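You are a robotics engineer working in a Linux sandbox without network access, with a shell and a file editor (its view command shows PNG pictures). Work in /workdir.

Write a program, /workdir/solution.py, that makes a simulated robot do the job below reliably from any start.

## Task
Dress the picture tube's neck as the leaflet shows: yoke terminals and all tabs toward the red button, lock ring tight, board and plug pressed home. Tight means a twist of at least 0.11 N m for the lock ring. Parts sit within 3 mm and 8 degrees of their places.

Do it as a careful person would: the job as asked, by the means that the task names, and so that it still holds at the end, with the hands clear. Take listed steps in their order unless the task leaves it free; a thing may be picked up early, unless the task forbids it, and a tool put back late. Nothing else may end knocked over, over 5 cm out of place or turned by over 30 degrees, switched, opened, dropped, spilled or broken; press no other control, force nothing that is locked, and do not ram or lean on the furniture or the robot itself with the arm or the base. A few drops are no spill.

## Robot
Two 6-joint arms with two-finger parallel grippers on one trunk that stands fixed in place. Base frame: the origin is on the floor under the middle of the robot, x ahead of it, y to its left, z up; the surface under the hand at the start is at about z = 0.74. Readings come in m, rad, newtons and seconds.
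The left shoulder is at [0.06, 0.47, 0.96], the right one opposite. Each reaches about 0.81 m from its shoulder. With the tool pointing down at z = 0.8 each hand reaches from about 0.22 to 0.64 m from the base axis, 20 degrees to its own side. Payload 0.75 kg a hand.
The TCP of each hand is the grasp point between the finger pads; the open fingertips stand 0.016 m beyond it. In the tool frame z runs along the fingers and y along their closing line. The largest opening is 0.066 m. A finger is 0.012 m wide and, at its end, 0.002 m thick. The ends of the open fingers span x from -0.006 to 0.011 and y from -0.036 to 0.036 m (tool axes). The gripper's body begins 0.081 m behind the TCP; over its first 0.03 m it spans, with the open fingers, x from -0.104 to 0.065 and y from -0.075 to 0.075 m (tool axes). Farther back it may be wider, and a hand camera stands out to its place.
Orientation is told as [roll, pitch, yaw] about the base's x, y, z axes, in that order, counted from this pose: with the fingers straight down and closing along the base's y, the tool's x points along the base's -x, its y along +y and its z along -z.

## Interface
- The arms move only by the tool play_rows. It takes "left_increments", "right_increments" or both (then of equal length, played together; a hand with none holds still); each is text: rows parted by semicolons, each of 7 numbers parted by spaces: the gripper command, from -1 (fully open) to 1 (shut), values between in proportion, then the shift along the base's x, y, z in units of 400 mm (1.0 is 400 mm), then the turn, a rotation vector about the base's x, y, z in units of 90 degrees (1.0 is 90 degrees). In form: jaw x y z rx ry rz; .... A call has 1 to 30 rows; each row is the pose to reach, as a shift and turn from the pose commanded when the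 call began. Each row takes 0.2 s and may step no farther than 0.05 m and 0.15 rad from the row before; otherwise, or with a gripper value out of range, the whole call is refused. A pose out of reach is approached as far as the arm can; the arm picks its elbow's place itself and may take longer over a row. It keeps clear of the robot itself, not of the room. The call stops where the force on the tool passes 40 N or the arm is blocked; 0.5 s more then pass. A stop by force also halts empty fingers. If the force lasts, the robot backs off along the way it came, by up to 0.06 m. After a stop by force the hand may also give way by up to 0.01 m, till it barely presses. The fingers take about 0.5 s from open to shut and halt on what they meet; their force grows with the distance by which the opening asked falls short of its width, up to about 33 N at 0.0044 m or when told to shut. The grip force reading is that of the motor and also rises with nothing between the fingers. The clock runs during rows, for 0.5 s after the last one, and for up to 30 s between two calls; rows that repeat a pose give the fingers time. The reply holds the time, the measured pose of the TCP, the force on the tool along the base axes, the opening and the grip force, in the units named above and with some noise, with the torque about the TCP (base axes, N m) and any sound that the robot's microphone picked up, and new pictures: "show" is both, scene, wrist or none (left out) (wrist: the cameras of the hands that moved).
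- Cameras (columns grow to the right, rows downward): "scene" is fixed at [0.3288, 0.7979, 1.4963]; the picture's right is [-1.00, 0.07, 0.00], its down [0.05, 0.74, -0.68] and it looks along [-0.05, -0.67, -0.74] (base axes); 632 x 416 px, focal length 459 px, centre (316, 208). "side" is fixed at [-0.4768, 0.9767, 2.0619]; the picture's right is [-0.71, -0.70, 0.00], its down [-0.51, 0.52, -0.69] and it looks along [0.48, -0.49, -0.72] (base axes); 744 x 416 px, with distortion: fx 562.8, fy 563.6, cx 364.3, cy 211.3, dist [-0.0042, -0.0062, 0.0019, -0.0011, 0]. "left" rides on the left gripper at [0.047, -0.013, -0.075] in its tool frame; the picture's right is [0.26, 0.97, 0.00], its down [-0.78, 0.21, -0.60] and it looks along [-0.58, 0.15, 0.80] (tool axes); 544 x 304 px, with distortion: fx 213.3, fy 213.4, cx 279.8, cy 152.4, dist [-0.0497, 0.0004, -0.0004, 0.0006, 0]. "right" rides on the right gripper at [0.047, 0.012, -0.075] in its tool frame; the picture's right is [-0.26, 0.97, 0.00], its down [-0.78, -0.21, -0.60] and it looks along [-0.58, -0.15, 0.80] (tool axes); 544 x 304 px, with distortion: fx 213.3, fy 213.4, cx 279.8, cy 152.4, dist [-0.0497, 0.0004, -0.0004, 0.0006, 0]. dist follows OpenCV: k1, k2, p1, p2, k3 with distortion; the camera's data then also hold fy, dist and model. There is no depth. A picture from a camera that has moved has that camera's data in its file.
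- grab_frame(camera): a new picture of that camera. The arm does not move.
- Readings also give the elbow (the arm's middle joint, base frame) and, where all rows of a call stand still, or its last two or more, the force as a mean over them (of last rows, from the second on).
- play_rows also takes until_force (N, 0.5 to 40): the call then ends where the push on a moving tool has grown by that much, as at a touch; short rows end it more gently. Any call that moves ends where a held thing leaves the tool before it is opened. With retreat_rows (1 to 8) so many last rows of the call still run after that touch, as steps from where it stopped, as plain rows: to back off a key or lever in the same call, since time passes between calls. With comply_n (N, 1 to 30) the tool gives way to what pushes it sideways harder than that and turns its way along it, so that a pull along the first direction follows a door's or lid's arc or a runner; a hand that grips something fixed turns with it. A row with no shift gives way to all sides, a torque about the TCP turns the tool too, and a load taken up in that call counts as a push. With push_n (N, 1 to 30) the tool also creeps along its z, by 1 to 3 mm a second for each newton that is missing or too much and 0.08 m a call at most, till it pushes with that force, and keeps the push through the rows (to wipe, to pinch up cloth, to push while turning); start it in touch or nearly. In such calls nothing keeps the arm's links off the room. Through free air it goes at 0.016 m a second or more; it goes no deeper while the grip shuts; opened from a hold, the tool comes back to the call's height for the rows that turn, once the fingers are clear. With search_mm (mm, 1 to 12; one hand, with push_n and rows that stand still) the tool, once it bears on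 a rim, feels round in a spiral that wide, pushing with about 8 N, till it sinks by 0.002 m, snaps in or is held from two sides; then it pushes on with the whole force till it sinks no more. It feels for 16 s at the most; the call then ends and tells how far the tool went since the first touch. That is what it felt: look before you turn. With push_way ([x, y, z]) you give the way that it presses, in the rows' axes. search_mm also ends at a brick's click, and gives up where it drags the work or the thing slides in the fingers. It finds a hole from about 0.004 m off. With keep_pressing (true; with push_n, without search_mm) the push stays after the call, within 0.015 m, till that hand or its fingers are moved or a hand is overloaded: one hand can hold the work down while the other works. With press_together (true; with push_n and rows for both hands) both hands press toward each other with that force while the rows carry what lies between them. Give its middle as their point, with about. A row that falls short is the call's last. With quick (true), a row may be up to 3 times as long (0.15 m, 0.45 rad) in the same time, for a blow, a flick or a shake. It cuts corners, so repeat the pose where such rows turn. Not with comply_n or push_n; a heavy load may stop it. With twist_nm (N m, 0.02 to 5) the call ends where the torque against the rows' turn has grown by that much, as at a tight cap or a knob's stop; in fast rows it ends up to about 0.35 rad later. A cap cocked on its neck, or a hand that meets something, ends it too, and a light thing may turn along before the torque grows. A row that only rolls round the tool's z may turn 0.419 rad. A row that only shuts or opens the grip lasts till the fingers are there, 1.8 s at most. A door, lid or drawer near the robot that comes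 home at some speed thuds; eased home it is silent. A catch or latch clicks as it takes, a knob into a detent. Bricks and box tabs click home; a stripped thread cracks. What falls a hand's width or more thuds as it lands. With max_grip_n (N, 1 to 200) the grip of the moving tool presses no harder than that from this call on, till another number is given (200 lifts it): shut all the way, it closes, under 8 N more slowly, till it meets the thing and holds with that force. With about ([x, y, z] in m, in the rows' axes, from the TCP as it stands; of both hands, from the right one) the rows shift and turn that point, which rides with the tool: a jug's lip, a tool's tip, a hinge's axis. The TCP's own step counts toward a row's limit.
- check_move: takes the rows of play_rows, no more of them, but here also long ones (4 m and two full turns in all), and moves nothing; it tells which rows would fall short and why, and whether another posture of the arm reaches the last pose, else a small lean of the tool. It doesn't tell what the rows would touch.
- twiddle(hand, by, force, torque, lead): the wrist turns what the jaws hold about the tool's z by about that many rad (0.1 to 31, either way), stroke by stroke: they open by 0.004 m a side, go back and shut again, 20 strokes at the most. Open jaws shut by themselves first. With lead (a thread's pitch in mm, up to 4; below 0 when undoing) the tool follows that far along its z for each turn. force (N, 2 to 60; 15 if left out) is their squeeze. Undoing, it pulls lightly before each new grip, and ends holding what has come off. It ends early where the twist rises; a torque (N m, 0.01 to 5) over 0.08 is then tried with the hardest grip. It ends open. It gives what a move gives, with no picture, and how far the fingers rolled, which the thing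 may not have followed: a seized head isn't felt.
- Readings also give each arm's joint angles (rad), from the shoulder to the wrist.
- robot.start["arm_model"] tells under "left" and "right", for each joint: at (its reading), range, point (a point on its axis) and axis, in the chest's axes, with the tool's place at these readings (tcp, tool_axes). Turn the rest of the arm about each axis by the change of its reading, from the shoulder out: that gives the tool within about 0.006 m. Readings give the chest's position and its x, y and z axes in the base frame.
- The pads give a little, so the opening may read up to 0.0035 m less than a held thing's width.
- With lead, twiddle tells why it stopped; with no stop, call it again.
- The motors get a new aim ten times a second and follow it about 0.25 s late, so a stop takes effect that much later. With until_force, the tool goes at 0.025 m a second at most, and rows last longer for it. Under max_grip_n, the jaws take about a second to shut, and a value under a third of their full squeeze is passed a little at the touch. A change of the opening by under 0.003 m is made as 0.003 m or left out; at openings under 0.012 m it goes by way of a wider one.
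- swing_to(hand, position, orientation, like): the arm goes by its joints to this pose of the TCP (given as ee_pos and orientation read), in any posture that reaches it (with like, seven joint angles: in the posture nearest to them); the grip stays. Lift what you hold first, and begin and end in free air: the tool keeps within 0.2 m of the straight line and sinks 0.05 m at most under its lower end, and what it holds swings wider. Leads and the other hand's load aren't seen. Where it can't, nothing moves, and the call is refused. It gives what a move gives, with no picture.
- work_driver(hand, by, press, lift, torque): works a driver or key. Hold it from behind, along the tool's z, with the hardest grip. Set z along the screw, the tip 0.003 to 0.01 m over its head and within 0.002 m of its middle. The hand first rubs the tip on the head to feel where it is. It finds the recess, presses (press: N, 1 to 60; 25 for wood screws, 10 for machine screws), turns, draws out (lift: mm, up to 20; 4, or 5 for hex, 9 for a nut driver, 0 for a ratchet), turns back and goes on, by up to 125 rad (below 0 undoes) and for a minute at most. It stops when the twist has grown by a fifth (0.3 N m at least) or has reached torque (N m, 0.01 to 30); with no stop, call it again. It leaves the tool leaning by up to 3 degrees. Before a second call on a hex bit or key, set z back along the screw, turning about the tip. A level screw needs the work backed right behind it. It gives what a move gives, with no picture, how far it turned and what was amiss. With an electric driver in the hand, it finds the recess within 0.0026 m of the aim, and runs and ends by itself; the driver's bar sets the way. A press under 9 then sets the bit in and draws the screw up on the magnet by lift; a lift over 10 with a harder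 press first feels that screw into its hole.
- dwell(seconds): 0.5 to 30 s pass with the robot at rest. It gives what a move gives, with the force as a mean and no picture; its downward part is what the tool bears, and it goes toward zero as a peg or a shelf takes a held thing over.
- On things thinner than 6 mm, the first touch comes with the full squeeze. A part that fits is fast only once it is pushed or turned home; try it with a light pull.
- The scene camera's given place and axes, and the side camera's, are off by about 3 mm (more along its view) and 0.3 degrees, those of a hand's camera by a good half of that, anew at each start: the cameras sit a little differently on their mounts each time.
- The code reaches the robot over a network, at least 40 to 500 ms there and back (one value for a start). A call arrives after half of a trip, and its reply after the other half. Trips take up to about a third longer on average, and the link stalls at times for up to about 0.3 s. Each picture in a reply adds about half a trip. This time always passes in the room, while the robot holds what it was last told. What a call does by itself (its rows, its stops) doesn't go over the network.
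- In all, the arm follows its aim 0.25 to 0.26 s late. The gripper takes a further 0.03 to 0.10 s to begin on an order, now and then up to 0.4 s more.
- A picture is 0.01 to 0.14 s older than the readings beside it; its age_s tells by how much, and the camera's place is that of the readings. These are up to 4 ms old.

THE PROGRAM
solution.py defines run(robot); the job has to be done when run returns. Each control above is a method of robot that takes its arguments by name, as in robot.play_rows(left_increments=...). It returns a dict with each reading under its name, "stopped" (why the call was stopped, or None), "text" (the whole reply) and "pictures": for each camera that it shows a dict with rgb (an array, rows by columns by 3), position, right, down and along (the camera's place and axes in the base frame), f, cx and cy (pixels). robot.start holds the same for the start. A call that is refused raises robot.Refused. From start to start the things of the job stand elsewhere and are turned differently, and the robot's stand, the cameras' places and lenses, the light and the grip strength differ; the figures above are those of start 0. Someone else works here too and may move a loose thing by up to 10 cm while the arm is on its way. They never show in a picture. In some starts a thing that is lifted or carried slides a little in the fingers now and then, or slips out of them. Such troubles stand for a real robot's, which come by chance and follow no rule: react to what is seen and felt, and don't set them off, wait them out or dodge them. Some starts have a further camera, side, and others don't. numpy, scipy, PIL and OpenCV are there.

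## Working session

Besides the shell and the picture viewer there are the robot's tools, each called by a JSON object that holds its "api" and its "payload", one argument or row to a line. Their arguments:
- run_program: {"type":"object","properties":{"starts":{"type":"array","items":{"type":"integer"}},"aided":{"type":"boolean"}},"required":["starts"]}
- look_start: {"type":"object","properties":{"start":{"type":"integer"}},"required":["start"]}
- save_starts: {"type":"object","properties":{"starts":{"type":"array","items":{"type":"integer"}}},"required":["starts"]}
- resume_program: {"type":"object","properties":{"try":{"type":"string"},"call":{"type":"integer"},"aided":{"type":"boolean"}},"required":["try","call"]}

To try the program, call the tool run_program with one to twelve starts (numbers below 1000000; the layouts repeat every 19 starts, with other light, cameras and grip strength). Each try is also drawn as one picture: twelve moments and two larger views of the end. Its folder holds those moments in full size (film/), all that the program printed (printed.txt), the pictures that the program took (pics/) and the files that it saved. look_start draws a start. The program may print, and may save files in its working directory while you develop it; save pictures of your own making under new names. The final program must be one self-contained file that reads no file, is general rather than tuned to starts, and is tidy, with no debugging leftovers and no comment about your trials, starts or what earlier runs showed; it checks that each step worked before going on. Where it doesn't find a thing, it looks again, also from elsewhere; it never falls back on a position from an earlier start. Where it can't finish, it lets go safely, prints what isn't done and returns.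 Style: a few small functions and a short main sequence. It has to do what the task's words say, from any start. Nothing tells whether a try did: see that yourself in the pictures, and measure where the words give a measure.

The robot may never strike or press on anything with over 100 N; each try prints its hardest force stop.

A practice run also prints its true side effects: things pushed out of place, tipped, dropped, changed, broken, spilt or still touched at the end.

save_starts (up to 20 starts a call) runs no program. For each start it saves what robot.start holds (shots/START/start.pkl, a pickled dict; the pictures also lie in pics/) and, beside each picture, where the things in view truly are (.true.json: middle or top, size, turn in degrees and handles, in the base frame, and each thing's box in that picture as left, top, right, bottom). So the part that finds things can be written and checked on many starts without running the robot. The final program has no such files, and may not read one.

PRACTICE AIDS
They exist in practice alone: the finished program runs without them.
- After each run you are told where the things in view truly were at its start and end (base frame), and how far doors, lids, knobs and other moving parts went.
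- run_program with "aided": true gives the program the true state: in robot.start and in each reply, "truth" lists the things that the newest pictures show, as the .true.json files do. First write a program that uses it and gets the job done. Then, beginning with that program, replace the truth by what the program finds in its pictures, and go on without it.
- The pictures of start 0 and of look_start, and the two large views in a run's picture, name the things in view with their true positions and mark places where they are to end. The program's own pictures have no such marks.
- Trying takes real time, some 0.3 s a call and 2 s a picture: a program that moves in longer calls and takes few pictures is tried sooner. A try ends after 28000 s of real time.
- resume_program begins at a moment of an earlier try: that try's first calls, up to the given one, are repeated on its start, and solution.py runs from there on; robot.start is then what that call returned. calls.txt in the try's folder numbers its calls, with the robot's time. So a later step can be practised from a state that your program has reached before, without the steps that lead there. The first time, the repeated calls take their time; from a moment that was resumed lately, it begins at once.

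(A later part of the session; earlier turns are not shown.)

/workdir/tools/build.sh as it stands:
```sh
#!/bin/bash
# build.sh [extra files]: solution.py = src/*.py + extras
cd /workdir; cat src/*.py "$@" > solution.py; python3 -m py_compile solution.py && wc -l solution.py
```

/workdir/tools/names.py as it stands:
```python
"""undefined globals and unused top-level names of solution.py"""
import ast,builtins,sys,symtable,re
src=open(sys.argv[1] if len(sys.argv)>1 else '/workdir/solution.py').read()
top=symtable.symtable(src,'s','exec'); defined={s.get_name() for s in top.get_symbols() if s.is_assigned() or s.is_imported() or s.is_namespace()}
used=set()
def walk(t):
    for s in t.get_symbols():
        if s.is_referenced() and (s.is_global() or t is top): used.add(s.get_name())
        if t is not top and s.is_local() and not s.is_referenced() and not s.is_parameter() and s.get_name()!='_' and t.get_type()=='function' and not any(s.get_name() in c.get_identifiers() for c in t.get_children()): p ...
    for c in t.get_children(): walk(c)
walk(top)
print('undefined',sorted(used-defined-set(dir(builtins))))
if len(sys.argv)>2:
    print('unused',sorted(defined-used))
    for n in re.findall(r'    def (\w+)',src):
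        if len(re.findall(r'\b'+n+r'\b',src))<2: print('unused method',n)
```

```bash
cd /workdir; cat src/60_hold.py
```

```text
# ---------------------------------------------------------------- choosing how to hold things

@dataclass
class Grasp:
    """A tool pose in a part's frame, the part's width between the fingers, and how much it is disliked."""
    tool: np.ndarray
    width: float
    cost: float
    spare: float = 14 * MM

    @property
    def opening(self):
        return min(self.width + self.spare, OPEN)


@dataclass
class Plan:
    """How to take a part: q holds the joint readings on the way in."""
    cost: float
    mark: Mark = None
    arm: Arm = None
    grasp: Grasp = None
    q: np.ndarray = None


LEANS = np.arange(-48, 49, 8) * DEG
YAWS = np.arange(0, 360, 15) * DEG
FINGER_ENDS = FINGERTIP + np.array([[-5, 0, 0], [5, 0, 0]]) * MM


def pinch(yaw, lean, lowest):
    """The tool pose that pinches round a part's axis, with the lowest corner of the fingertips at a height."""
    axes = hand_axes(yaw, lean)
    corner = FINGERTIP + 5 * MM * X * np.sign(lean)
    contact = FINGERTIP + 5 * MM * X * np.clip(lean / (40 * DEG), -1, 1)
    origin = -axes @ contact
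    origin[2] = lowest - (axes @ corner)[2]
    return frame(origin, axes)


@functools.cache
def grasps(name, lowest):
    """All the ways to hold a part; on a ring, the fingertips come down to lowest. Thin rings hold best on a flat."""
    def cost(lean):
        return (lean / (45 * DEG) - 0.2) ** 2

    if name == "plug":
        return [Grasp(frame(level * MM * Z, hand_axes(yaw, lean)) @ frame(-FINGERTIP + depth * MM * Z), 20 * MM,
                      (4.5 - depth) ** 2 / 30 + (spare < 14) / 2 + (level > 8) / 2 + ramp(abs(lean), 50 * DEG, 120 * DEG),
                      spare * MM)
                for yaw in (0, np.pi) for lean in np.arange(-135, 136, 7.5) * DEG for depth in (-2, 2, 4.5)
                for level, spare in ((8, 14), (8, 7), (12, 6))]
    if name == "board":
        return [Grasp(pinch(yaw * DEG, lean, 17 * MM), width * MM, cost(lean))
                for yaw, width in ((0, 20), (90, 12), (180, 20), (270, 12)) for lean in LEANS]
    if name == "yoke":
        return [Grasp(frame(74 * MM * Z, hand_axes(yaw, lean)) @ frame(-FINGERTIP + 8 * MM * Z), 30 * MM, cost(lean))
                for yaw in YAWS for lean in np.arange(-64, 65, 8) * DEG]
    shape = SHAPES[name]
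    corner, tips_only = 0.8 * (shape.height < 5 * MM), 5.0 * (name == "cushion" and lowest > -2 * MM)
    return [Grasp(pinch(yaw, lean, lowest), 2 * shape.solids[0].radius - MM,
                  cost(lean) + corner * (i % 2) + tips_only * lean ** 2)
            for i, yaw in enumerate(YAWS) for lean in LEANS if shape.period == ROUND or abs(np.sin(yaw)) < 0.88]


def grasps_at(bench, name, pose):
    """The same for a part at a pose: the fingers may reach past a ring on a rest, but not one on the neck."""
    if name == "plug":
        floor = apply(pose, SHAPES[name].points)[:, 2].min() + 1.5 * MM
        return [grasp for grasp in grasps(name, 0) if apply(pose @ grasp.tool, FINGER_ENDS)[:, 2].min() > floor]
    if name == "lock ring":
        return grasps(name, 3 * MM)
    if bench.on_neck(pose):
        return grasps(name, 0.8 * MM)
    return grasps(name, -5 * MM if pose[2, 3] > MAT + 5 * MM else -0.5 * MM)


def ways(arm, tools, rise=None):
    """Costs and joint readings for coming to tool poses: straight down from rise above, or else along the fingers."""
    back = -45 * MM * tools[..., :3, 2] if rise is None else np.multiply.outer(rise, Z)
    inner = arm.joints_for(tools)
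    q = np.stack([arm.joints_for(shifted(tools, back * share), inner[..., 3]) for share in (1, 0.5)] + [inner], -2)
    steady = abs(np.diff(q, axis=-2)).max((-1, -2)) < 0.6
    return np.where(steady, awkwardness(arm, q).max(-1), np.inf), q


def twins(name):
    """The turns about its own axis after which a part is as it was. The board's ends differ."""
    period = 2 * np.pi if name == "board" else SHAPES[name].period or 15 * DEG
    return upright(0 * Z, np.arange(0, 2 * np.pi - 1e-6, period))


@dataclass
class Berths:
    """Poses where a part may be set down from rise above: a row of twins for each place, and a cost for the row."""
    poses: np.ndarray
    costs: np.ndarray
    rise: np.ndarray
    tries: int = 12

    def choose(self, bench, arm, grasp, without, known=None):
        """Cost, pose and joint readings of the best berth for a part held in a certain way."""
        def surcharge(index):
            key = (q[index][-1] / 0.01).round().tobytes()
            if key not in known:
                known[key] = tightness(bench, arm, q[index], grasp.width + 8 * MM, without, -1.5 * MM, 14 * MM)
            return known[key]

        tries, known = (5 * self.tries, {}) if known is None else (self.tries, known)
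        tools = self.poses @ grasp.tool
        lift = max(-apply(grasp.tool, fingers(grasp.width).points)[:, 2].min(), 0) + 1.5 * MM
        costs, q = ways(arm, shifted(tools, lift * Z), self.rise - lift)
        best, cost = cheapest(costs + self.costs[:, None], surcharge, tries)
        return (cost, None, None) if best is None else (cost, self.poses[best], q[best])


def best_grasp(bench, mark, pose, berths, onward, tries=600):
    """The cheapest plan to take a part lying at a pose and bring it to a berth. onward remembers the second half."""
    def surcharge(index):
        arm, grasp = bench.arms[index[0]], options[index[1]]
        slack = clearance(bench, arm, q[index][-1], grasp.width, mark) - least
        if slack < 0:
            return np.inf
        if (key := (arm.name, id(grasp))) not in onward:
            onward[key] = berths.choose(bench, arm, grasp, mark, onward.setdefault(arm.name, {}))[0]
        if onward[key] == np.inf:
            return np.inf
        return onward[key] + ramp(slack, 2 * MM, 0) + tightness(bench, arm, q[index], grasp.opening, mark, least - MM / 2, 25 * MM)

    least = -0.15 * MM * bench.setbacks
    options = grasps_at(bench, mark.name, pose)
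    tools = pose @ np.array([grasp.tool for grasp in options])
    costs, q = map(np.array, zip(*(ways(arm, tools) for arm in bench.arms)))
    whim = np.random.default_rng(bench.setbacks).random(costs.shape) * min(0.3 * bench.setbacks, 1)
    best, cost = cheapest(costs + whim + [grasp.cost for grasp in options], surcharge, tries)
    return Plan(cost, mark, bench.arms[best[0]], options[best[1]], q[best]) if best else Plan(cost)


def free_places(bench, name, mark=None):
    """Berths where a part could lie out of the way: on an empty rest, or else on the job board."""
    tube = spot(bench.tube.pose)
    parts = [other.middle for other in bench.loose if other is not mark]
    rests = [spot(pose) for shape, pose in bench.fixtures
             if shape is REST and name in ON_RESTS and all(length(spot(pose) - part) > 60 * MM for part in parts)]
    grid = [tube + (x, y, 0) for x in np.arange(-0.16, 0.1, 0.02) for y in np.arange(-0.32, 0.33, 0.02)]
    places = sorted(rests, key=lambda place: abs(place[1]))[:4]
    count = len(places)
    for place in sorted(grid, key=lambda place: length(place[:2] - (0.36, 0))):
        if len(places) < count + 4 and all(length(place - other) > 55 * MM for other in places[count:]):
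            places += [place] * int(bench.room_at(place, mark) > SHAPES[name].radius + 14 * MM)
    yaws = heading(bench.tube.pose) + np.arange(0, 2 * np.pi - 1e-6 if SHAPES[name].period else 1e-6, 30 * DEG)
    poses = np.array([upright(place, yaw) @ lying(name) for place in places for yaw in yaws]).reshape(-1, 1, 4, 4)
    return Berths(poses @ twins(name), 1.0 * (name in ON_RESTS) * (poses[:, 0, 2, 3] < MAT + 5 * MM), 40 * MM)


def way_stations(bench, mark, seats):
    """The free places, each with the cost of taking the part up from there again and going on to its seat."""
    berths, onward = free_places(bench, mark.name, mark), {}
    tries = 100 if mark.shape.period else 600
    berths.costs += [best_grasp(bench, mark, pose, seats, onward, tries).cost for pose in berths.poses[:, 0]]
    return berths


# ---------------------------------------------------------------- taking hold of things

CUSHION_GRIP = 47 * MM  # squeezed further, it would no longer go over the neck
PUSH_FITS = ("board", "plug")
PADS = frame(FINGERTIP - 4 * MM * Z)
SLIP = np.array([1.5 * MM, 0.5 * MM, 1.5 * MM, 1.2 * DEG, 6 * DEG, 3 * DEG])
FLAT_SIDED = np.array([1, 1, 1, 0.5, 0.12, 0.3])  # such a part may slide in the fingers, but it hardly pivots
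SLIPS = [np.array([x * MM, 0, z * MM, 0, tip * DEG, 0])
         for tips in ((0, -14, 14), (-28, 28, -45, 45)) for x, z in ((0, 0), (5, 0), (-5, 0), (0, 5), (0, -5)) for tip in tips]


def grip_seen(bench, view, spread, widths, slip=np.zeros(6)):
    """How well the held part is seen near where it would be after a slip, and its pose in the tool frame."""
    arm = view.arm
    spread = spread * (FLAT_SIDED if arm.held in PUSH_FITS else 1)
    guess = inverse(arm.eye) @ PADS @ nudge(slip) @ inverse(PADS) @ arm.grip
    sighting = fit(view, HELD_SHAPES[arm.held], guess, spread, inverse(arm.grip) @ PADS, bench.scenery(view)[:-1], widths)
    return (sighting.share, arm.eye @ sighting.pose) if sighting else (0.0, arm.grip)


def find_grip(bench, view, fresh):
    """The same after any slip. Small slips are believed first, and a grip that was seen before stands if it can."""
    def merit(found):
        slide, pivot = gap(PADS, found[1] @ inverse(view.arm.grip) @ PADS)
        return found[0] - min(0.015 * slide / MM + 0.01 * pivot / DEG, 0.2) + 0.1 * (pivot < 1e-6)

    fits = [grip_seen(bench, view, SLIP, (5, 3, 2, 2))]
    if not fresh and view.arm.held not in PUSH_FITS:
        fits.append((grip_seen(bench, view, SLIP / 30, (2,))[0], view.arm.grip))
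    for slip in SLIPS[1:]:
        if max(share for share, _ in fits) < 0.7 and not (slip[4] and view.arm.held in PUSH_FITS):
            fits.append(grip_seen(bench, view, SLIP, (5, 3, 2, 2), slip))
    share, grip = max(fits, key=merit)
    print("   grip", np.array([f[0] for f in fits[:6]]), len(fits), round(share, 2), offset(PADS, grip @ inverse(view.arm.grip) @ PADS) * [1e3, 1e3, 1e3, 57, 57, 57], view.arm.width)  # dev
    return share, grip


def steadied(arm, grip):
    """A newly seen grip. The board and the plug show their distance so poorly that a change in it is not believed."""
    middle = frame(SHAPES[arm.held].level * Z)
    ray = unit(spot(arm.grip @ middle) - spot(arm.eye))
    change = spot((grip - arm.grip) @ middle) @ ray
    return shifted(grip, -change * ray * (arm.held in PUSH_FITS))


def cushion_held(arm, view):
    """The cushion is held too lightly to show in the opening. If it is not plain to see, feel for it."""
    guess = inverse(arm.eye) @ arm.grip
    scores, poses = match(view, SHAPES["cushion"], guess[None], guess @ frame(6 * MM * Z), 10 * MM)
    print("   cushion", scores, offset(guess, poses[0]) * 1e3)  # dev
    if scores[0] < 0.3:
        arm.open_to(0, 5)
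        if arm.width > 3 * MM:
            arm.open_to(CUSHION_GRIP)
    return scores[0] > 0.15


def feel_grip(bench, arm, fresh=False):
    """Look how the part sits in the fingers, with nothing in front of it."""
    view = arm.look()
    share, grip = (1.0 * cushion_held(arm, view), arm.grip) if arm.held == "cushion" else find_grip(bench, view, fresh)
    if arm.width < 3 * MM:
        raise Trouble(f"the {arm.held} has slipped out of the fingers")
    if share < (0.27 if arm.held in PUSH_FITS else 0.45):
        raise BadGrip(f"the {arm.held} is not seen in the fingers")
    arm.grip = steadied(arm, grip)
    return bench.observe(view)


def moved(a, b):
    distance, angle = gap(a, b)
    return distance > 8 * MM or angle > 15 * DEG


def withdraw(bench, arm):
    """Raise the hand into free air, and what it holds clear of the neck."""
    points = apply(arm.pose, fingers(arm.width).points)
    if arm.held:
        points = np.vstack([points, apply(arm.pose @ arm.grip, SHAPES[arm.held].points)])
    close = length((points - bench.tube.middle)[:, :2]) < 36 * MM
    if close.any():
        shifts = [max(bench.top + room * MM - points[close, 2].min(), room * MM) * Z for room in (10, 3)]
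    else:
        shifts = [-back * MM * arm.pose[:3, 2] + up * MM * Z for back, up in ((30, 15), (0, 30), (30, 0), (8, 8))]
    for shift in shifts:
        with contextlib.suppress(Trouble):
            return arm.go(shifted(arm.pose, shift), 6 * MM)


def take(bench, plan):
    """Pick a part up, after two close looks at it."""
    arm, mark, grasp, planned = plan.arm, plan.mark, plan.grasp, plan.mark.pose
    print(mark.name, arm.name, "cost %.2f lean %.0f" % (plan.cost, 180 - slant(grasp.tool) / DEG), grasp.tool[2, 0] < 0, plan.q[-1], "cpu %.0f" % time.process_time(), arm.reply["clock"])  # dev
    bench.last_seen = mark.middle
    arm.open_to(grasp.opening)
    travel(bench, arm, plan.q[0])
    mark.spread = LOOSE
    for back in (20 * MM, 0):
        view = glance(bench, arm)
        if mark not in bench.loose or not mark.seen_in(view) or moved(planned, mark.pose):
            raise Trouble(f"the {mark.name} is not where it was")
        if clearance(bench, arm, plan.q, grasp.opening, mark) < -4 * MM:
            raise Trouble(f"something has come in the way of the {mark.name}")
        print("   mark", offset(planned, mark.pose) * [1e3, 1e3, 1e3, 57, 57, 57], mark.spread is FLAT, round(mark.sightings[-1].share, 2))  # dev
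        arm.settle(mark.pose @ grasp.tool @ frame(-back * Z))
    arm.grip = inverse(arm.pose) @ mark.pose
    arm.open_to(CUSHION_GRIP if mark.name == "cushion" else 0)
    print("   width", arm.width, grasp.width, arm.reply[arm.name + "_gripper_force"], offset(mark.pose @ grasp.tool, arm.pose) * [1e3, 1e3, 1e3, 57, 57, 57])  # dev
    if mark.name != "cushion" and abs(arm.width - grasp.width) > 4 * MM:
        arm.open_to(grasp.opening)
        raise Trouble(f"the fingers did not close on the {mark.name}")
    bench.loose.remove(mark)
    arm.held, arm.grip = mark.name, shifted(arm.grip, -(arm.grip @ frame(mark.shape.level * Z))[1, 3] * Y)
    withdraw(bench, arm)
    feel_grip(bench, arm, True)


def carry_to(bench, arm, berths):
    """Bring the held part over the berth that suits its grip best, and tell which that is."""
    _, pose, q = berths.choose(bench, arm, Grasp(inverse(arm.grip), arm.width, 0), arm.held)
    if pose is None:
        raise BadGrip(f"the {arm.held} cannot be set down as it is held")
    travel(bench, arm, q[0])
    return pose


def overhang(arm):
    """How far the fingertips stand out below the held part."""
    return -apply(inverse(arm.grip), fingers(arm.width).points)[:, 2].min()


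def let_go(arm):
    arm.open_to(min(arm.width + 10 * MM, OPEN))
    arm.held = None


def put_down(bench, arm, berths):
    """Lay the held part down on the job board or on a rest."""
    name, pose = arm.held, carry_to(bench, arm, berths)
    glance(bench, arm)
    goal = pose @ inverse(arm.grip)
    goal[2, 3] += max(0.7 * MM, MAT + MM - apply(goal, fingers(arm.width).points)[:, 2].min())
    with contextlib.suppress(Trouble):  # a part that sits askew in the fingers touches down early
        arm.settle(shifted(goal, 5 * MM * Z), MM)
        arm.go(goal, 2 * MM)
    let_go(arm)
    mark = bench.add(bench.loose, name, pose, LOOSE)
    withdraw(bench, arm)
    examine(bench, mark)


def lay_aside(bench, arm):
    """Lay the held part down at a free place: flat if that can be done, else as it hangs under the hand."""
    mind_tall(bench)
    berths = free_places(bench, arm.held)
    try:
        put_down(bench, arm, berths)
    except BadGrip:
        poses = frame(spot(berths.poses[:, :1]), hand_axes(YAWS) @ arm.grip[:3, :3])
        poses[..., 2, 3] += MAT - apply(poses, SHAPES[arm.held].points)[..., 2].min(-1)
        put_down(bench, arm, Berths(poses, -berths.costs, berths.rise))
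```

```bash
cd /workdir; cat src/65_seat.py src/70_finish.py; cat dev/rec.py dev/r2.py
```

```text
# ---------------------------------------------------------------- putting things on the neck

# How far above its seat a part comes to rest before it is screwed or pressed home.
STANDS_PROUD = {"lock ring": 6 * MM, "board": 1.5 * MM, "plug": 2.5 * MM}
SEATED = np.array([0.5 * MM, 0.5 * MM, 5 * MM, DEG, DEG, 0.5])
STACKED = SEATED * [1, 1, 0.1, 1, 1, 1]


def seat_for(bench, name):
    """Where the next part belongs: on the neck's axis, turned like the tube, on top of those before it."""
    heights = {"board": 174 * MM, "plug": 199 * MM}
    below = sum(38 * MM if mark.name == "yoke" else mark.shape.height for mark in bench.stack[1:])
    return bench.tube.pose @ frame(heights.get(name, 70 * MM + below) * Z)


def seats_for(bench, name):
    """The seat and the poses that are as good, given the part's symmetry; they are reached from above the whole stack.
    Where the neck is in the hand's way, the cushion may be let go a little higher, to slide down the rest."""
    seat, shape = seat_for(bench, name), SHAPES[name]
    room, slides = (25 * MM, np.array([[0], [15], [30], [45]]) * MM) if name == "cushion" else (12 * MM, np.zeros((1, 1)))
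    return Berths(seat @ frame(np.multiply.outer(slides, Z)) @ twins(name), slides[:, 0] / (28 * MM),
                  bench.top + room - seat[2, 3] - shape.points[:, 2].min() - slides, 24 * len(slides) - 12)


def mouth_height(bench, name):
    """How far above its seat a part meets what it has to fit on."""
    travels = {"cushion": 104 * MM, "yoke": 98 * MM, "board": 11.5 * MM, "plug": 8 * MM}
    return travels.get(name) or bench.stack[2].pose[2, 3] + SHAPES["yoke"].height - seat_for(bench, name)[2, 3]


def line_up(bench, arm, target, within, look):
    """Bring the held part to a pose by the tube, looking at both. Tells how far the tube is from its mapped place."""
    shift = np.zeros(3)
    for attempt in range(4):
        arm.settle(shifted(target(), shift) @ inverse(arm.grip), within)
        shift = bench.stack_shift(look(bench, arm))
        miss = offset(shifted(target(), shift), arm.pose @ arm.grip)
        print("   miss", miss * [1e3, 1e3, 1e3, 57, 57, 57], "shift", shift * 1e3)  # dev
        if length(miss[:2]) < within * (1 + attempt / 3) and abs(miss[2]) < 1.5 * MM and length(miss[3:]) < 2 * DEG:
            break
    return shift


def feel_in(arm):
    """Let the plug's pins feel for their holes. That moves the arm's aim, so it is set anew where the arm stands."""
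    arm.play([arm.aim] * 3, push_n=10, search_mm=4, push_way=[0, 0, -1])
    arm.swing(arm.q)


def enter(bench, arm, above, clear):
    """Start the held part on what it fits on. Where it catches, draw back and aim again, at last nearer and farther."""
    mouth, first = mouth_height(bench, arm.held), arm.grip
    enough = 3.2 * MM if arm.held == "plug" else 4 * MM
    for aside in np.outer([0, 0, 2, -2], unit(np.cross(arm.pose[:3, 1], Z))) * MM:
        shift = aside + line_up(bench, arm, lambda: shifted(above(mouth + 2 * MM), aside), 0.9 * MM, glance)
        if arm.held == "plug":
            feel_in(arm)
        else:
            arm.wiggle(shifted(above(mouth - 6.5 * MM), shift) @ inverse(arm.grip), 1.5 * MM)
        view = glance(bench, arm)
        share, grip = grip_seen(bench, view, SLIP * [0.3, 0.3, 0.3, 0.5, 1, 1], (3, 2))
        miss = offset(shifted(above(mouth), bench.stack_shift(view)), arm.pose @ steadied(arm, grip))
        print("   entered", miss * [1e3, 1e3, 1e3, 57, 57, 57], "share", round(share, 2), "tipped %.1f" % (gap(grip, arm.grip)[1] / DEG), arm.reply[arm.name + "_force"])  # dev
        if arm.held == "plug" and arm.snapped or share > 0.27 and miss[2] < -enough and length(miss[3:5]) < 7 * DEG:
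            return shift
        arm.go(shifted(arm.pose, (clear - mouth + 7 * MM) * Z), 3 * MM)
        feel_grip(bench, arm)
        if gap(first, arm.grip)[1] > 6 * DEG:
            break
    raise BadGrip(f"the {arm.held} does not go on")


def press(arm, most):
    """Press straight down, harder and harder, till a part is heard to snap in."""
    place = arm.pose
    q = arm.near(shifted(place, -2 * MM * Z))
    for newtons in range(8, most + 1, 4):
        if arm.snapped or gap(arm.pose, place)[0] > 8 * MM or not arm.play([arm.pressing(q, newtons)] * 4):
            break
        print("   press", newtons, arm.reply[arm.name + "_force"], (spot(arm.pose) - spot(place)) * 1e3, arm.snapped)  # dev
    arm.ease()


def thread_on(bench, arm):
    """Lower the held part on to the neck, let go of it there and see that it sits right."""
    name, arm.snapped = arm.held, False
    seats = seats_for(bench, name)
    berth = inverse(seats.poses[0, 0]) @ carry_to(bench, arm, seats)
    spin, clear = frame(0 * Z, berth[:3, :3]), seats.rise.max() - 6 * MM

    def above(height):
        return shifted(seat_for(bench, name) @ spin, height * Z)

    shift = line_up(bench, arm, lambda: above(clear), 1.5 * MM, feel_grip)
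    if name != "cushion":
        shift = enter(bench, arm, above, clear)
    if name != "plug":
        end = above(max(1.5 * MM + overhang(arm), 0.5 * MM, STANDS_PROUD.get(name, 0), berth[2, 3]))
        arm.go(shifted(end, shift) @ inverse(arm.grip), 4 * MM)
        print("   down", offset(end, arm.pose @ arm.grip) * [1e3, 1e3, 1e3, 57, 57, 57], "%.1f" % (overhang(arm) * 1e3), arm.reply[arm.name + "_force"])  # dev
    if name in PUSH_FITS:
        press(arm, 28)
    let_go(arm)
    home = name in PUSH_FITS and arm.snapped
    mark = bench.add(bench.stack, name, above(0 if home else STANDS_PROUD.get(name, 0)), SEATED)
    mark.home = home
    arm.go(shifted(arm.pose, 15 * MM * Z))
    view = glance(bench, arm)
    withdraw(bench, arm)
    glance(bench, arm)
    if not home:
        confirm(bench, mark, view)


def shoulder_covered(bench, view):
    """The cushion does not stand out from the dark funnel, but it hides the tube's light shoulder."""
    tube = inverse(view.pose) @ bench.tube.pose
    points = apply(tube, Pipe.circle(24 * MM, 73 * MM, 2 * MM))
    rgb, seen = view.sample(view.project(points)[None])
    rgb = rgb[0, seen[0] & (cast(points, [(SHAPES["tube"], tube)])[0] > 1)]
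    print("   shoulder", len(rgb), likeness(rgb, "glass").mean())  # dev
    return len(rgb) > 25 and likeness(rgb, "glass").mean() < 0.2


def sits_right(bench, mark, view):
    """Whether the uppermost part is seen at its seat. A sighting beside the seat is not carried over to the next look."""
    if mark.name == "cushion":
        return view and shoulder_covered(bench, view)
    period = 2 * np.pi if mark.name == "board" else mark.shape.period
    spin = wrap(heading(mark.pose) - heading(bench.tube.pose), period) if period else 0
    miss = spot(mark.pose - mark.expected)
    print("   seated", miss * 1e3, "tilt %.1f spin %.1f" % (slant(mark.pose) / DEG, spin / DEG), np.array([s.share for s in mark.sightings]))  # dev
    if length(miss) > 2.8 * MM:
        mark.reset(mark.expected)
    return sum(sighting.share for sighting in mark.sightings) > 0.7 * (mark.name == "plug") and abs(spin) < 4.5 * DEG


def confirm(bench, mark, view=None):
    """See that the uppermost part sits right, if need be from other sides. If it does not, it counts as loose."""
    sides = [(0.7, 35), (-0.7, 55), (1.6, 55), (-1.6, 35), (0, 65)]
    while not sits_right(bench, mark, view):
        if not sides:
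            bench.loose.append(bench.stack.pop())
            raise Trouble(f"the {mark.name} is not seen to sit right")
        side, slope = sides.pop(0)
        view = inspect(bench, mark.middle, 0.14, heading(bench.tube.pose) + side, slope * DEG)
    mark.spread = SEATED if mark.name in STANDS_PROUD else STACKED


def plan_for(bench, name):
    """The best plan to take a part of this kind, and the way stations if it has to be laid down in between."""
    seats, onward = seats_for(bench, name), {}
    marks = [mark for mark in bench.loose if mark.name == name]
    marks = [mark for mark in marks if bench.on_neck(mark.pose)] or marks
    plan = min((best_grasp(bench, mark, mark.pose, seats, onward) for mark in marks), key=lambda plan: plan.cost)
    stations = None
    for mark in marks if plan.cost > 2 else ():
        berths = way_stations(bench, mark, seats)
        ferry = best_grasp(bench, mark, mark.pose, berths, {})
        print("   direct", plan.cost, "ferry", ferry.cost, len(berths.poses), time.process_time())  # dev
        if ferry.cost + 1 < plan.cost:
            plan, stations = ferry, berths
    return plan, stations


def fetch(bench, name):
    """Take a part of this kind in a way that lets it be fitted, and tell which arm has it."""
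    for _ in range(3):
        for mark in [mark for mark in bench.loose if mark.name == name]:
            if bench.setbacks or not mark.examined and (name in ("board", "plug") or mark.spread is LOOSE):
                examine(bench, mark)
        mind_tall(bench)
        if name in bench.missing():
            search(bench, name, bench.last_seen)
            if name in bench.missing():
                raise Lost(f"the {name} is nowhere to be seen")
            continue
        plan, stations = plan_for(bench, name)
        if not plan.arm:
            raise Trouble(f"no way is found to bring the {name} to the neck")
        take(bench, plan)
        if not stations:
            return plan.arm
        mind_tall(bench)
        put_down(bench, plan.arm, stations)
    raise Trouble(f"the {name} is not to be had")


# ---------------------------------------------------------------- screwing down and pressing home

PRESS = 15  # newtons on the lock ring; without them the yoke turns along before the ring is tight
TWIST = 0.15  # N m
LOST_MOTION = 2 * DEG
WIDE = 0.054


def come_down(bench, tools, costs, height, opening):
    """Bring a hand down the neck's axis, in the best of some poses round a point at this height. Tells which, and where."""
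    def poses(level):
        return bench.tube.pose @ frame((level - bench.tube.pose[2, 3]) * Z) @ tools

    effort, q = map(np.array, zip(*(ways(arm, poses(height), bench.top + 20 * MM - height) for arm in bench.arms)))
    best, _ = cheapest(effort + costs + [[length(arm.shoulder - bench.tube.middle)] for arm in bench.arms],
                       lambda i: tightness(bench, bench.arms[i[0]], q[i], None, None, 3 * MM, 14 * MM))
    if best is None:
        raise Trouble("no hand gets over the neck")
    arm = bench.arms[best[0]]
    arm.open_to(opening)
    travel(bench, arm, q[best][0])
    for level in (bench.top + 8 * MM, height):
        shift = bench.stack_shift(glance(bench, arm))
        arm.settle(goal := shifted(poses(level)[best[1]], shift))
    return arm, goal


def stroke(arm, place, angle, newtons, **options):
    """Grip the lock ring and turn it clockwise, pressing on it. Tells the twist read at the end, or None after a stop."""
    def here(rise):
        return arm.tool_at(np.append(arm.near(shifted(place, rise * Z))[:5], arm.q[5]))

    arm.roll(-arm.side * angle / 2)
    arm.settle(here(0))
    arm.open_to(0)
    if abs(arm.width - 0.041) > 3 * MM:
        arm.open_to(WIDE)
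        raise Trouble("the fingers did not close on the lock ring")
    path = np.linspace(arm.q, arm.q + arm.side * angle * np.eye(6)[5], 3 + int(abs(angle) / 0.13))
    arm.play([arm.pressing(path[0], newtons)] * 3)
    done = arm.play([arm.pressing(q, newtons) for q in (*path, path[-1])], **options)
    print("   stroke %.0f" % (angle / DEG), done, "rolled %.0f" % (arm.side * (arm.q[5] - path[0, 5]) / DEG), arm.reply[arm.name + "_force"], arm.reply[arm.name + "_ft_torque"], arm.width, "tip %.1f" % (spot(arm.pose @ frame(FINGERTIP))[2] * 1e3), truth_of(arm, ["yoke", "lock"]))  # dev
    twist = arm.reply[arm.name + "_ft_torque"][2] if done else None
    arm.ease()
    arm.open_to(WIDE)
    arm.go(here(2 * MM))
    return twist


def screw_down(arm, place):
    """Turn the lock ring till the twist rises. A last tug has to read clearly more than the friction of turning it."""
    running = []
    for _ in range(14):
        if (twist := stroke(arm, place, 2.9, PRESS, twist_nm=TWIST)) is not None:
            running.append(twist)
        elif any((stroke(arm, place, 7 * DEG, PRESS) or 0) > np.median(running[:5] or TWIST) + TWIST for _ in range(3)):
            return
    raise Trouble("the lock ring does not get tight")


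def tab_error(bench):
    """How far the terminals and tabs stand clockwise from the red button: the middle of their range."""
    angles = [wrap(heading(bench.tube.pose) - heading(mark.pose)) for mark in bench.stack if mark.name in ("yoke", *MAGNETS)]
    beside = wrap(np.array(angles) - angles[0])
    return angles[0] + (beside.min() + beside.max()) / 2


def turn_marks(marks, angle):
    for mark in marks:
        mark.reset(mark.pose @ upright(0 * Z, angle))


def follow_tab(bench, arm, place):
    """From over the lock ring, find the uppermost tab by its colour. If it has gone far, so has all under it."""
    top, angles = bench.stack[-2], np.arange(-180, 180) * DEG
    for side in (0, 2.1, -2.1):
        arm.roll(wrap(arm.joints_for(place @ upright(0 * Z, side + tab_error(bench)))[5]))
        view = arm.look()
        points = apply(inverse(view.pose) @ top.pose, turn(Z, angles) @ (np.array([29, 0, 3]) * MM))
        rgb, seen = view.sample(view.project(points)[None])
        scores = ndimage.uniform_filter1d((likeness(rgb, "yellow") * seen)[0], 21, mode="wrap")
        print("   tabs", side, round(scores.max(), 2), angles[scores.argmax()] / DEG)  # dev
        if scores.max() > 0.6:
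            angle = angles[scores.argmax()]
            return turn_marks(bench.stack[2:-1], angle * (abs(angle) > 12 * DEG))
    raise Trouble("the tabs are not to be seen")


def follow_yoke(bench):
    """Measure the heading of the yoke's terminals from the side. The rings are clamped to it and have turned as it has."""
    yoke = bench.stack[2]
    before = heading(yoke.pose)
    yoke.reset(yoke.pose)
    for side in (-0.5, 0.5, -1, 1):
        if len(yoke.sightings) < 2:
            inspect(bench, spot(bench.tube.pose) + 0.13 * Z, 0.15, before + side, 30 * DEG)
    if not yoke.sightings:
        raise Trouble("the yoke's terminals are not to be seen")
    turn_marks(bench.stack[3:-1], heading(yoke.pose) - before)


def tighten(bench, mark):
    """Screw the lock ring tight. Where the yoke and the rings have gone along, turn them back by it, with no press."""
    seat = bench.stack[-2].expected[2, 3] + bench.stack[-2].shape.height
    plumb = frame(0 * Z, hand_axes(np.pi)) @ frame(-FINGERTIP * Z)
    for attempt in range(6):
        arm, place = come_down(bench, plumb[None], 0, seat + 7 * MM, WIDE)
        if mark.home:
            back = np.clip(-tab_error(bench), -2.8, 2.8)
            stroke(arm, place, back + np.sign(back) * LOST_MOTION, 0)
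            turn_marks(bench.stack[2:-1], -back)
        else:
            screw_down(arm, place)
            mark.reset(frame([*mark.pose[:2, 3], seat], mark.pose[:3, :3]))
            mark.home = True
        follow_tab(bench, arm, place)
        withdraw(bench, arm)
        follow_yoke(bench)
        print("   tight", (mark.pose[2, 3] - seat) * 1e3, tab_error(bench) / DEG, np.array([heading(inverse(m.pose) @ bench.tube.pose) / DEG for m in bench.stack[2:]]), [len(m.sightings) for m in bench.stack], truth_of(bench, ["yoke"]))  # dev
        mark.home = mark.pose[2, 3] < seat + 3 * MM
        if mark.home and abs(tab_error(bench)) < (2 + attempt / 2) * DEG:
            return
    raise Trouble("the lock ring is not down, or the tabs do not come to the red button")


def press_home(bench, mark):
    """Press the board or the plug down with shut fingertips till it snaps in."""
    if mark.home:
        return
    yaws, leans = (grid.ravel() for grid in np.meshgrid(YAWS, LEANS[abs(LEANS) < 25 * DEG]))
    corners = FINGERTIP + 5 * MM * np.outer(np.sign(leans.round(6)), X)
    costs = (leans / (24 * DEG)) ** 2 + np.sin(yaws) ** 2 * (abs(leans) > DEG) + 0.1 * np.cos(yaws)
    arm, _ = come_down(bench, frame(0 * Z, hand_axes(yaws, leans)) @ frame(-corners), costs, bench.top + 1.5 * MM, 0)
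    arm.snapped = False
    press(arm, 44)
    mark.home = arm.snapped
    mark.reset(seat_for(bench, mark.name) @ upright(0 * Z, heading(mark.pose) - heading(bench.tube.pose)))
    withdraw(bench, arm)
    for side in () if mark.home else (-0.7, 0.7, 1.6):
        inspect(bench, mark.middle, 0.14, heading(bench.tube.pose) + side, 25 * DEG)
    if not mark.home and not (mark.sightings and mark.pose[2, 3] < mark.expected[2, 3] + 0.8 * MM):
        mark.reset(shifted(mark.expected, STANDS_PROUD[mark.name] * Z))
        confirm(bench, mark)
        raise Trouble(f"the {mark.name} does not go home")


# ---------------------------------------------------------------- the job

FINISH = {"lock ring": tighten, "board": press_home, "plug": press_home}


def recover(bench):
    """Get the hands into free air. A part that has slipped out over the neck may have dropped to its seat."""
    for arm in bench.arms:
        name, place = arm.held, arm.pose @ arm.grip
        if arm.width < 3 * MM:
            arm.held = None
        for height in (0.05, 0.08, 0.1) if bench.stack else ():
            if arm.pose[2, 3] < MAT + height or clearance(bench, arm, arm.q, arm.width) < 12 * MM:
                withdraw(bench, arm)
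        if name and not arm.held:
            bench.last_seen = np.append(place[:2, 3], MAT)
            if bench.on_neck(place):
                seat = shifted(seat_for(bench, name), STANDS_PROUD.get(name, 0) * Z)
                confirm(bench, bench.add(bench.stack, name, seat, SEATED))


def place_part(bench, name):
    """Get a part of this kind to its seat, from wherever it is now."""
    arm = next((arm for arm in bench.arms if arm.held), None) or fetch(bench, name)
    try:
        thread_on(bench, arm)
    except BadGrip:
        lay_aside(bench, arm)
        raise


def fit_part(bench, index):
    """Fit the part with this place in the order. After a setback, take stock and try again."""
    name = ORDER[index]
    for bench.setbacks in range(10):
        try:
            recover(bench)
            if len(bench.stack) < index + 2:
                place_part(bench, name)
            if name in FINISH:
                FINISH[name](bench, bench.stack[-1])
            return
        except Trouble as trouble:
            print(f"Setback: {trouble}.")
    raise Trouble(f"the {name} could not be fitted")


def stand_clear(bench):
    """Lay down what the hands still hold, and take them away."""
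    for step in (recover, lay_down_all, park):
        try:
            step(bench)
        except Trouble as trouble:
            print(f"While standing clear: {trouble}.")


def lay_down_all(bench):
    for arm in bench.arms:
        if arm.held:
            lay_aside(bench, arm)


def run(robot):
    bench, fitted = Bench(robot), 0
    try:
        survey(bench)
        for fitted in range(len(ORDER)):
            fit_part(bench, fitted)
        print("The neck is dressed.")
    except (Trouble, Lost) as trouble:
        print(f"Stopped: {trouble}. Not done: {', '.join(ORDER[fitted:])}.")
    stand_clear(bench)

import pickle,time,os,sys
np.set_printoptions(precision=2,suppress=True,linewidth=200)
LIMIT=3000; CALLS=1500
class Overtime(Exception): pass
class Recorder:
    def __init__(s,robot):
        s.t0=time.time(); s.n0=0
        s.robot=robot; s.start=robot.start; s.Refused=robot.Refused; s.f=open('rec.pkl','wb'); s.n=-1; s.truth={}; s.keep('start',{},robot.start)
    def keep(s,name,k,r):
        s.n+=1; s.last=r
        if not isinstance(r,Exception):
            r=dict(r); r['pictures']={c:{**p,'rgb':cv2.imencode('.png',p['rgb'])[1]} for c,p in r.get('pictures',{}).items()}
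        pickle.dump((name,k,r if isinstance(r,dict) else str(r)),s.f); s.f.flush()
    def __getattr__(s,name):
        def call(**k):
            if time.time()-s.t0>LIMIT or s.n-s.n0>CALLS: raise Overtime()
            t=time.time()
            try: r=getattr(s.robot,name)(**k); r['wall']=time.time()-t
            except s.Refused as e: s.keep(name,k,e); print('REFUSED',name,e); raise
            s.keep(name,k,r)
            if r.get('stopped'): print(f'  [{s.n}] STOP',name,r['stopped'])
            for l in r['text'].split('\n'):
                if not l.startswith(('left_','right_','left joints allow','right joints allow','clock','chest','stops so far')) and l.strip() and name!='grab_frame' and l not in str(r.get('stopped')): print(f'  [{s.n}] text:',l[:300])
            return r
        return call

def _globals(): return {id(v):k for k,v in globals().items() if isinstance(v,(type,np.ndarray,Shape))}
def checkpoint(bench,label):
    G=_globals(); rec=bench.robot
    class P(pickle.Pickler):
        def persistent_id(s,o): return '*robot' if o is rec else G.get(id(o))
    with open(f'cp_{rec.n}.pkl','wb') as f: P(f).dump(bench)
    print(f'== checkpoint {rec.n} {label} cpu {time.process_time():.0f}')
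def restore(path,robot):
    class U(pickle.Unpickler):
        def persistent_load(s,k): return robot if k=='*robot' else globals()[k]
    return U(open(path,'rb')).load()
def begin(robot):
    """fresh bench, or the one of the checkpoint named in dev/resume.txt"""
    robot=Recorder(robot)
    if robot.start['clock']<1: return Bench(robot),False
    d,n=open('/workdir/dev/resume.txt').read().split(); robot.n=robot.n0=int(n); open('first.txt','w').write(n); open('from.txt','w').write(d)
    return restore(f'/workdir/runs/{d}/cp_{n}.pkl',robot),True
VERBOSE=True

CENTRE={'cushion':(0,3),'yoke':(2.5,43),'spacer':(0,1.5),'lock ring':(0,6),'board':(0,12.5),'plug':(0,4),'tube':(0,93)}
def true_near(T,name,pose):
    x,z=CENTRE.get(name,(5.5,2)); p=spot(pose@frame((x*MM,0,z*MM)))
    key={'yoke':'yoke','spacer':'spacer','cushion':'cushion','lock ring':'lock','board':'neck board','plug':'plug','tube':'picture tube'}.get(name,'magnet')
    T=[t for t in T if key in t['name']]
    return (p,min(T,key=lambda t:length(np.array(t['centre'])-p))) if T else (p,None)
def log_bias(bench,view):
    T=bench.robot.last.get('truth'); T=T['things'] if isinstance(T,dict) else T; arm=view.arm
    if not T or not arm.held or length(spot(arm.pose)-spot(bench.tube.pose)-.17*Z)>.06: return
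    p0,t0=true_near(T,'tube',bench.tube.pose); p,t=true_near(T,arm.held,arm.pose@arm.grip)
    if t and t0:
        e=(p-p0-bench.stack_shift(view))-(np.array(t['centre'])-t0['centre']); y=unit(arm.pose[:3,1]*[1,1,0]); u=np.cross(y,Z)
        print(bench.robot.n,arm.held.replace(' ','_'),arm.name,*('%.2f'%(v*1e3) for v in (e@u,e@y,e[2])),t['tilt'],'%.1f'%(slant(arm.pose@arm.grip)/DEG),'%.0f'%(180-slant(arm.pose)/DEG),file=open('bias.txt','a'))
_observe=Bench.observe
def _logged(bench,view,*a):
    r=_observe(bench,view,*a)
    if isinstance(bench.robot,Recorder): log_bias(bench,view)
    return r
Bench.observe=_logged

import builtins
def print(*a,**k):
    if 'file' in k: return builtins.print(*a,**k)
    with open('log.txt','a') as f: builtins.print(*a,file=f)
    if a and isinstance(a[0],str) and a[0].startswith(('Setback','Stopped','The neck','While','end')): builtins.print(*a)

def truth_of(bench,keys):
    T=bench.robot.last.get('truth') or []; T=T['things'] if isinstance(T,dict) else T
    return [(t['name'][:4],t['centre'],t['yaw'],t['tilt']) for t in T if any(k in t['name'] for k in keys)]
def run(robot):
    global VERBOSE; VERBOSE=False
    bench,resumed=begin(robot); fitted=0
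    try:
        if not resumed:
            survey(bench)
            print('survey cpu %.0f'%time.process_time(),bench.missing(),spot(bench.tube.pose)*1e3)
        for fitted in range(getattr(bench,'index',0),len(ORDER)):
            bench.index=fitted; checkpoint(bench,ORDER[fitted]); fit_part(bench,fitted)
        print("The neck is dressed.")
    except (Trouble,Lost) as trouble:
        print(f"Stopped: {trouble}. Not done: {', '.join(ORDER[fitted:])}.")
    except Overtime: print('end: overtime at',ORDER[fitted],bench.robot.n); return
    stand_clear(bench)
    print('end cpu %.0f clock %.0f calls %d wall %.0f'%(time.process_time(),bench.arms[0].reply['clock'],bench.robot.n,time.time()-bench.robot.t0))
```

```bash
cd /workdir; tools/build.sh dev/rec.py dev/r2.py; python3 tools/names.py 2>&1 | tail -10
```

```text
2173 solution.py
unused local grasps tips_only
unused local grasps_at floor
unused local ways back
unused local free_places tube
unused local free_places parts
unused local free_places yaws
unused local way_stations onward
unused local way_stations tries
unused local true_near key
undefined ['self']
```

{"api": "run_program", "payload": {
  "starts": [103,104,106],
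  "aided": true
}}

```text
start 103: the program ran to its end; ended at 1527 s after 783 calls; force stops 0; side effects: none; picture: runs/051_start103/film.png
truly, at the start (base frame, m): rubber cushion middle [0.285, 0.16, 0.759], turned -90.0 degrees; deflection yoke middle [0.384, 0.19, 0.791], turned -45.0 degrees; magnet ring middle [0.365, -0.31, 0.758], turned -90.0 degrees; magnet ring middle [0.29, 0.24, 0.758], turned 90.0 degrees; spacer ring middle [0.37, 0.315, 0.757], turned -90.0 degrees; magnet ring middle [0.28, -0.235, 0.758], turned -90.0 degrees; magnet ring middle [0.28, 0.315, 0.758], turned -90.0 degrees; spacer ring middle [0.285, -0.16, 0.757], turned -90.0 degrees; magnet ring middle [0.29, -0.31, 0.758], turned 90.0 degrees; magnet ring middle [0.365, -0.235, 0.758], turned -90.0 degrees; lock ring middle [0.37, -0.16, 0.754], turned -90.0 degrees; neck board middle [0.455, -0.18, 0.76], turned -90.0 degrees; spark gap plug middle [0.404, -0.335, 0.754], turned 92.0 degrees; picture tube middle [0.375, 0.0, 0.841], turned -90.0 degrees; tube job board middle [0.44, 0.0, 0.752], turned -90.0 degrees; tube leaflet middle [0.601, 0.0, 0.881], turned -90.0 degrees
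truly, at the end (base frame, m): rubber cushion middle [0.376, -0.001, 0.821], turned 61.0 degrees; deflection yoke middle [0.372, -0.001, 0.867], turned -90.0 degrees; magnet ring middle [0.37, 0.0, 0.868], turned -90.0 degrees; magnet ring middle [0.37, -0.001, 0.864], turned -90.0 degrees; spacer ring middle [0.375, 0.0, 0.882], turned 28.0 degrees; magnet ring middle [0.37, 0.0, 0.875], turned -95.0 degrees; magnet ring middle [0.37, 0.0, 0.879], turned -91.0 degrees; spacer ring middle [0.375, 0.0, 0.871], turned 89.0 degrees; magnet ring middle [0.37, 0.0, 0.886], turned -92.0 degrees; magnet ring middle [0.37, 0.0, 0.89], turned -92.0 degrees; lock ring middle [0.374, -0.001, 0.898], turned -76.0 degrees; neck board middle [0.375, 0.0, 0.935], turned -90.0 degrees; spark gap plug middle [0.375, 0.0, 0.952], turned 90.0 degrees; pocket torch middle [0.285, -0.685, 0.787], turned -86.0 degrees; valve carton middle [0.215, -0.685, 0.778], turned -86.0 degrees
The neck is dressed.
end cpu 162 clock 842 calls 783 wall 1189

start 104: the program ran to its end; ended at 1180 s after 548 calls; force stops 0; side effects: none; picture: runs/051_start104/film.png
truly, at the start (base frame, m): rubber cushion middle [0.285, 0.16, 0.759], turned -90.0 degrees; deflection yoke middle [0.369, 0.166, 0.791], turned 81.0 degrees; magnet ring middle [0.365, -0.31, 0.758], turned -90.0 degrees; magnet ring middle [0.29, 0.24, 0.758], turned 90.0 degrees; spacer ring middle [0.37, 0.315, 0.757], turned -90.0 degrees; magnet ring middle [0.28, -0.235, 0.758], turned -90.0 degrees; magnet ring middle [0.28, 0.315, 0.758], turned -90.0 degrees; spacer ring middle [0.285, -0.16, 0.757], turned -90.0 degrees; magnet ring middle [0.29, -0.31, 0.758], turned 90.0 degrees; magnet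 ring middle [0.365, -0.235, 0.758], turned -90.0 degrees; lock ring middle [0.257, -0.051, 0.754], turned -167.0 degrees; neck board middle [0.454, -0.212, 0.76], turned 73.0 degrees; spark gap plug middle [0.331, -0.366, 0.751], turned 0.0 degrees; picture tube middle [0.375, 0.0, 0.841], turned -90.0 degrees; tube job board middle [0.44, 0.0, 0.752], turned -90.0 degrees; tube leaflet middle [0.601, 0.0, 0.881], turned -90.0 degrees
truly, at the end (base frame, m): rubber cushion middle [0.376, 0.001, 0.821], turned -135.0 degrees; deflection yoke middle [0.373, 0.001, 0.867], turned -90.0 degrees; magnet ring middle [0.371, 0.0, 0.864], turned -91.0 degrees; magnet ring middle [0.371, 0.002, 0.868], turned -90.0 degrees; spacer ring middle [0.376, 0.001, 0.871], turned -103.0 degrees; magnet ring middle [0.37, 0.002, 0.875], turned -90.0 degrees; magnet ring middle [0.37, 0.002, 0.879], turned -90.0 degrees; spacer ring middle [0.376, 0.002, 0.882], turned 90.0 degrees; magnet ring middle [0.371, 0.001, 0.889], turned -90.0 degrees; magnet ring middle [0.371, 0.001, 0.885], turned -90.0 degrees; lock ring middle [0.376, 0.001, 0.904], turned 59.0 degrees; neck board middle [0.454, -0.212, 0.76], turned 73.0 degrees; spark gap plug middle [0.331, -0.366, 0.751], turned 0.0 degrees; pocket torch middle [0.285, -0.685, 0.787], turned -86.0 degrees; valve carton middle [0.215, -0.685, 0.778], turned -86.0 degrees
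Setback: no hand gets over the neck.
Setback: no hand gets over the neck.
Setback: no hand gets over the neck.
Setback: no hand gets over the neck.
Setback: no hand gets over the neck.
Setback: no hand gets over the neck.
Setback: no hand gets over the neck.
Setback: no hand gets over the neck.
Setback: no hand gets over the neck.
Setback: no hand gets over the neck.
Stopped: the lock ring could not be fitted. Not done: lock ring, board, plug.
end cpu 129 clock 782 calls 548 wall 775

start 106: the program ran to its end; ended at 1544 s after 751 calls; force stops 0; side effects: none; picture: runs/051_start106/film.png
truly, at the start (base frame, m): rubber cushion middle [0.235, 0.21, 0.759], turned -90.0 degrees; deflection yoke middle [0.337, 0.293, 0.791], turned -121.0 degrees; magnet ring middle [0.315, -0.26, 0.758], turned -90.0 degrees; magnet ring middle [0.24, 0.29, 0.758], turned 90.0 degrees; spacer ring middle [0.32, 0.365, 0.757], turned -90.0 degrees; magnet ring middle [0.23, -0.185, 0.758], turned -90.0 degrees; magnet ring middle [0.23, 0.365, 0.758], turned -90.0 degrees; spacer ring middle [0.235, -0.11, 0.757], turned -90.0 degrees; magnet ring middle [0.24, -0.26, 0.758], turned 90.0 degrees; magnet ring middle [0.315, -0.185, 0.758], turned -90.0 degrees; lock ring middle [0.311, -0.086, 0.754], turned 165.0 degrees; neck board middle [0.405, -0.13, 0.76], turned -90.0 degrees; spark gap plug middle [0.28, -0.29, 0.754], turned 40.0 degrees; picture tube middle [0.325, 0.05, 0.841], turned -90.0 degrees; tube job board middle [0.39, 0.05, 0.752], turned -90.0 degrees; tube leaflet middle [0.551, 0.05, 0.881], turned -90.0 degrees
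truly, at the end (base frame, m): rubber cushion middle [0.324, 0.049, 0.821], turned 90.0 degrees; deflection yoke middle [0.322, 0.051, 0.867], turned -88.0 degrees; magnet ring middle [0.32, 0.05, 0.868], turned -87.0 degrees; magnet ring middle [0.319, 0.05, 0.864], turned -88.0 degrees; spacer ring middle [0.325, 0.05, 0.871], turned 93.0 degrees; magnet ring middle [0.32, 0.05, 0.879], turned -88.0 degrees; magnet ring middle [0.32, 0.05, 0.875], turned -87.0 degrees; spacer ring middle [0.324, 0.051, 0.882], turned 109.0 degrees; magnet ring middle [0.318, 0.051, 0.886], turned -89.0 degrees; magnet ring middle [0.318, 0.051, 0.89], turned -89.0 degrees; lock ring middle [0.325, 0.051, 0.898], turned 157.0 degrees; neck board middle [0.325, 0.05, 0.935], turned -90.0 degrees; spark gap plug middle [0.325, 0.05, 0.952], turned 90.0 degrees; pocket torch middle [0.235, -0.635, 0.787], turned -86.0 degrees; valve carton middle [0.165, -0.635, 0.778], turned -86.0 degrees; screen cloth middle [0.443, -0.736, 0.76], its own corners [[0.327, -0.691, 0.741], [0.374, -0.81, 0.741], [0.508, -0.753, 0.741], [0.455, -0.635, 0.741]], 20% lying open
Setback: the lock ring is not where it was.
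The neck is dressed.
end cpu 193 clock 1390 calls 751 wall 1206
```

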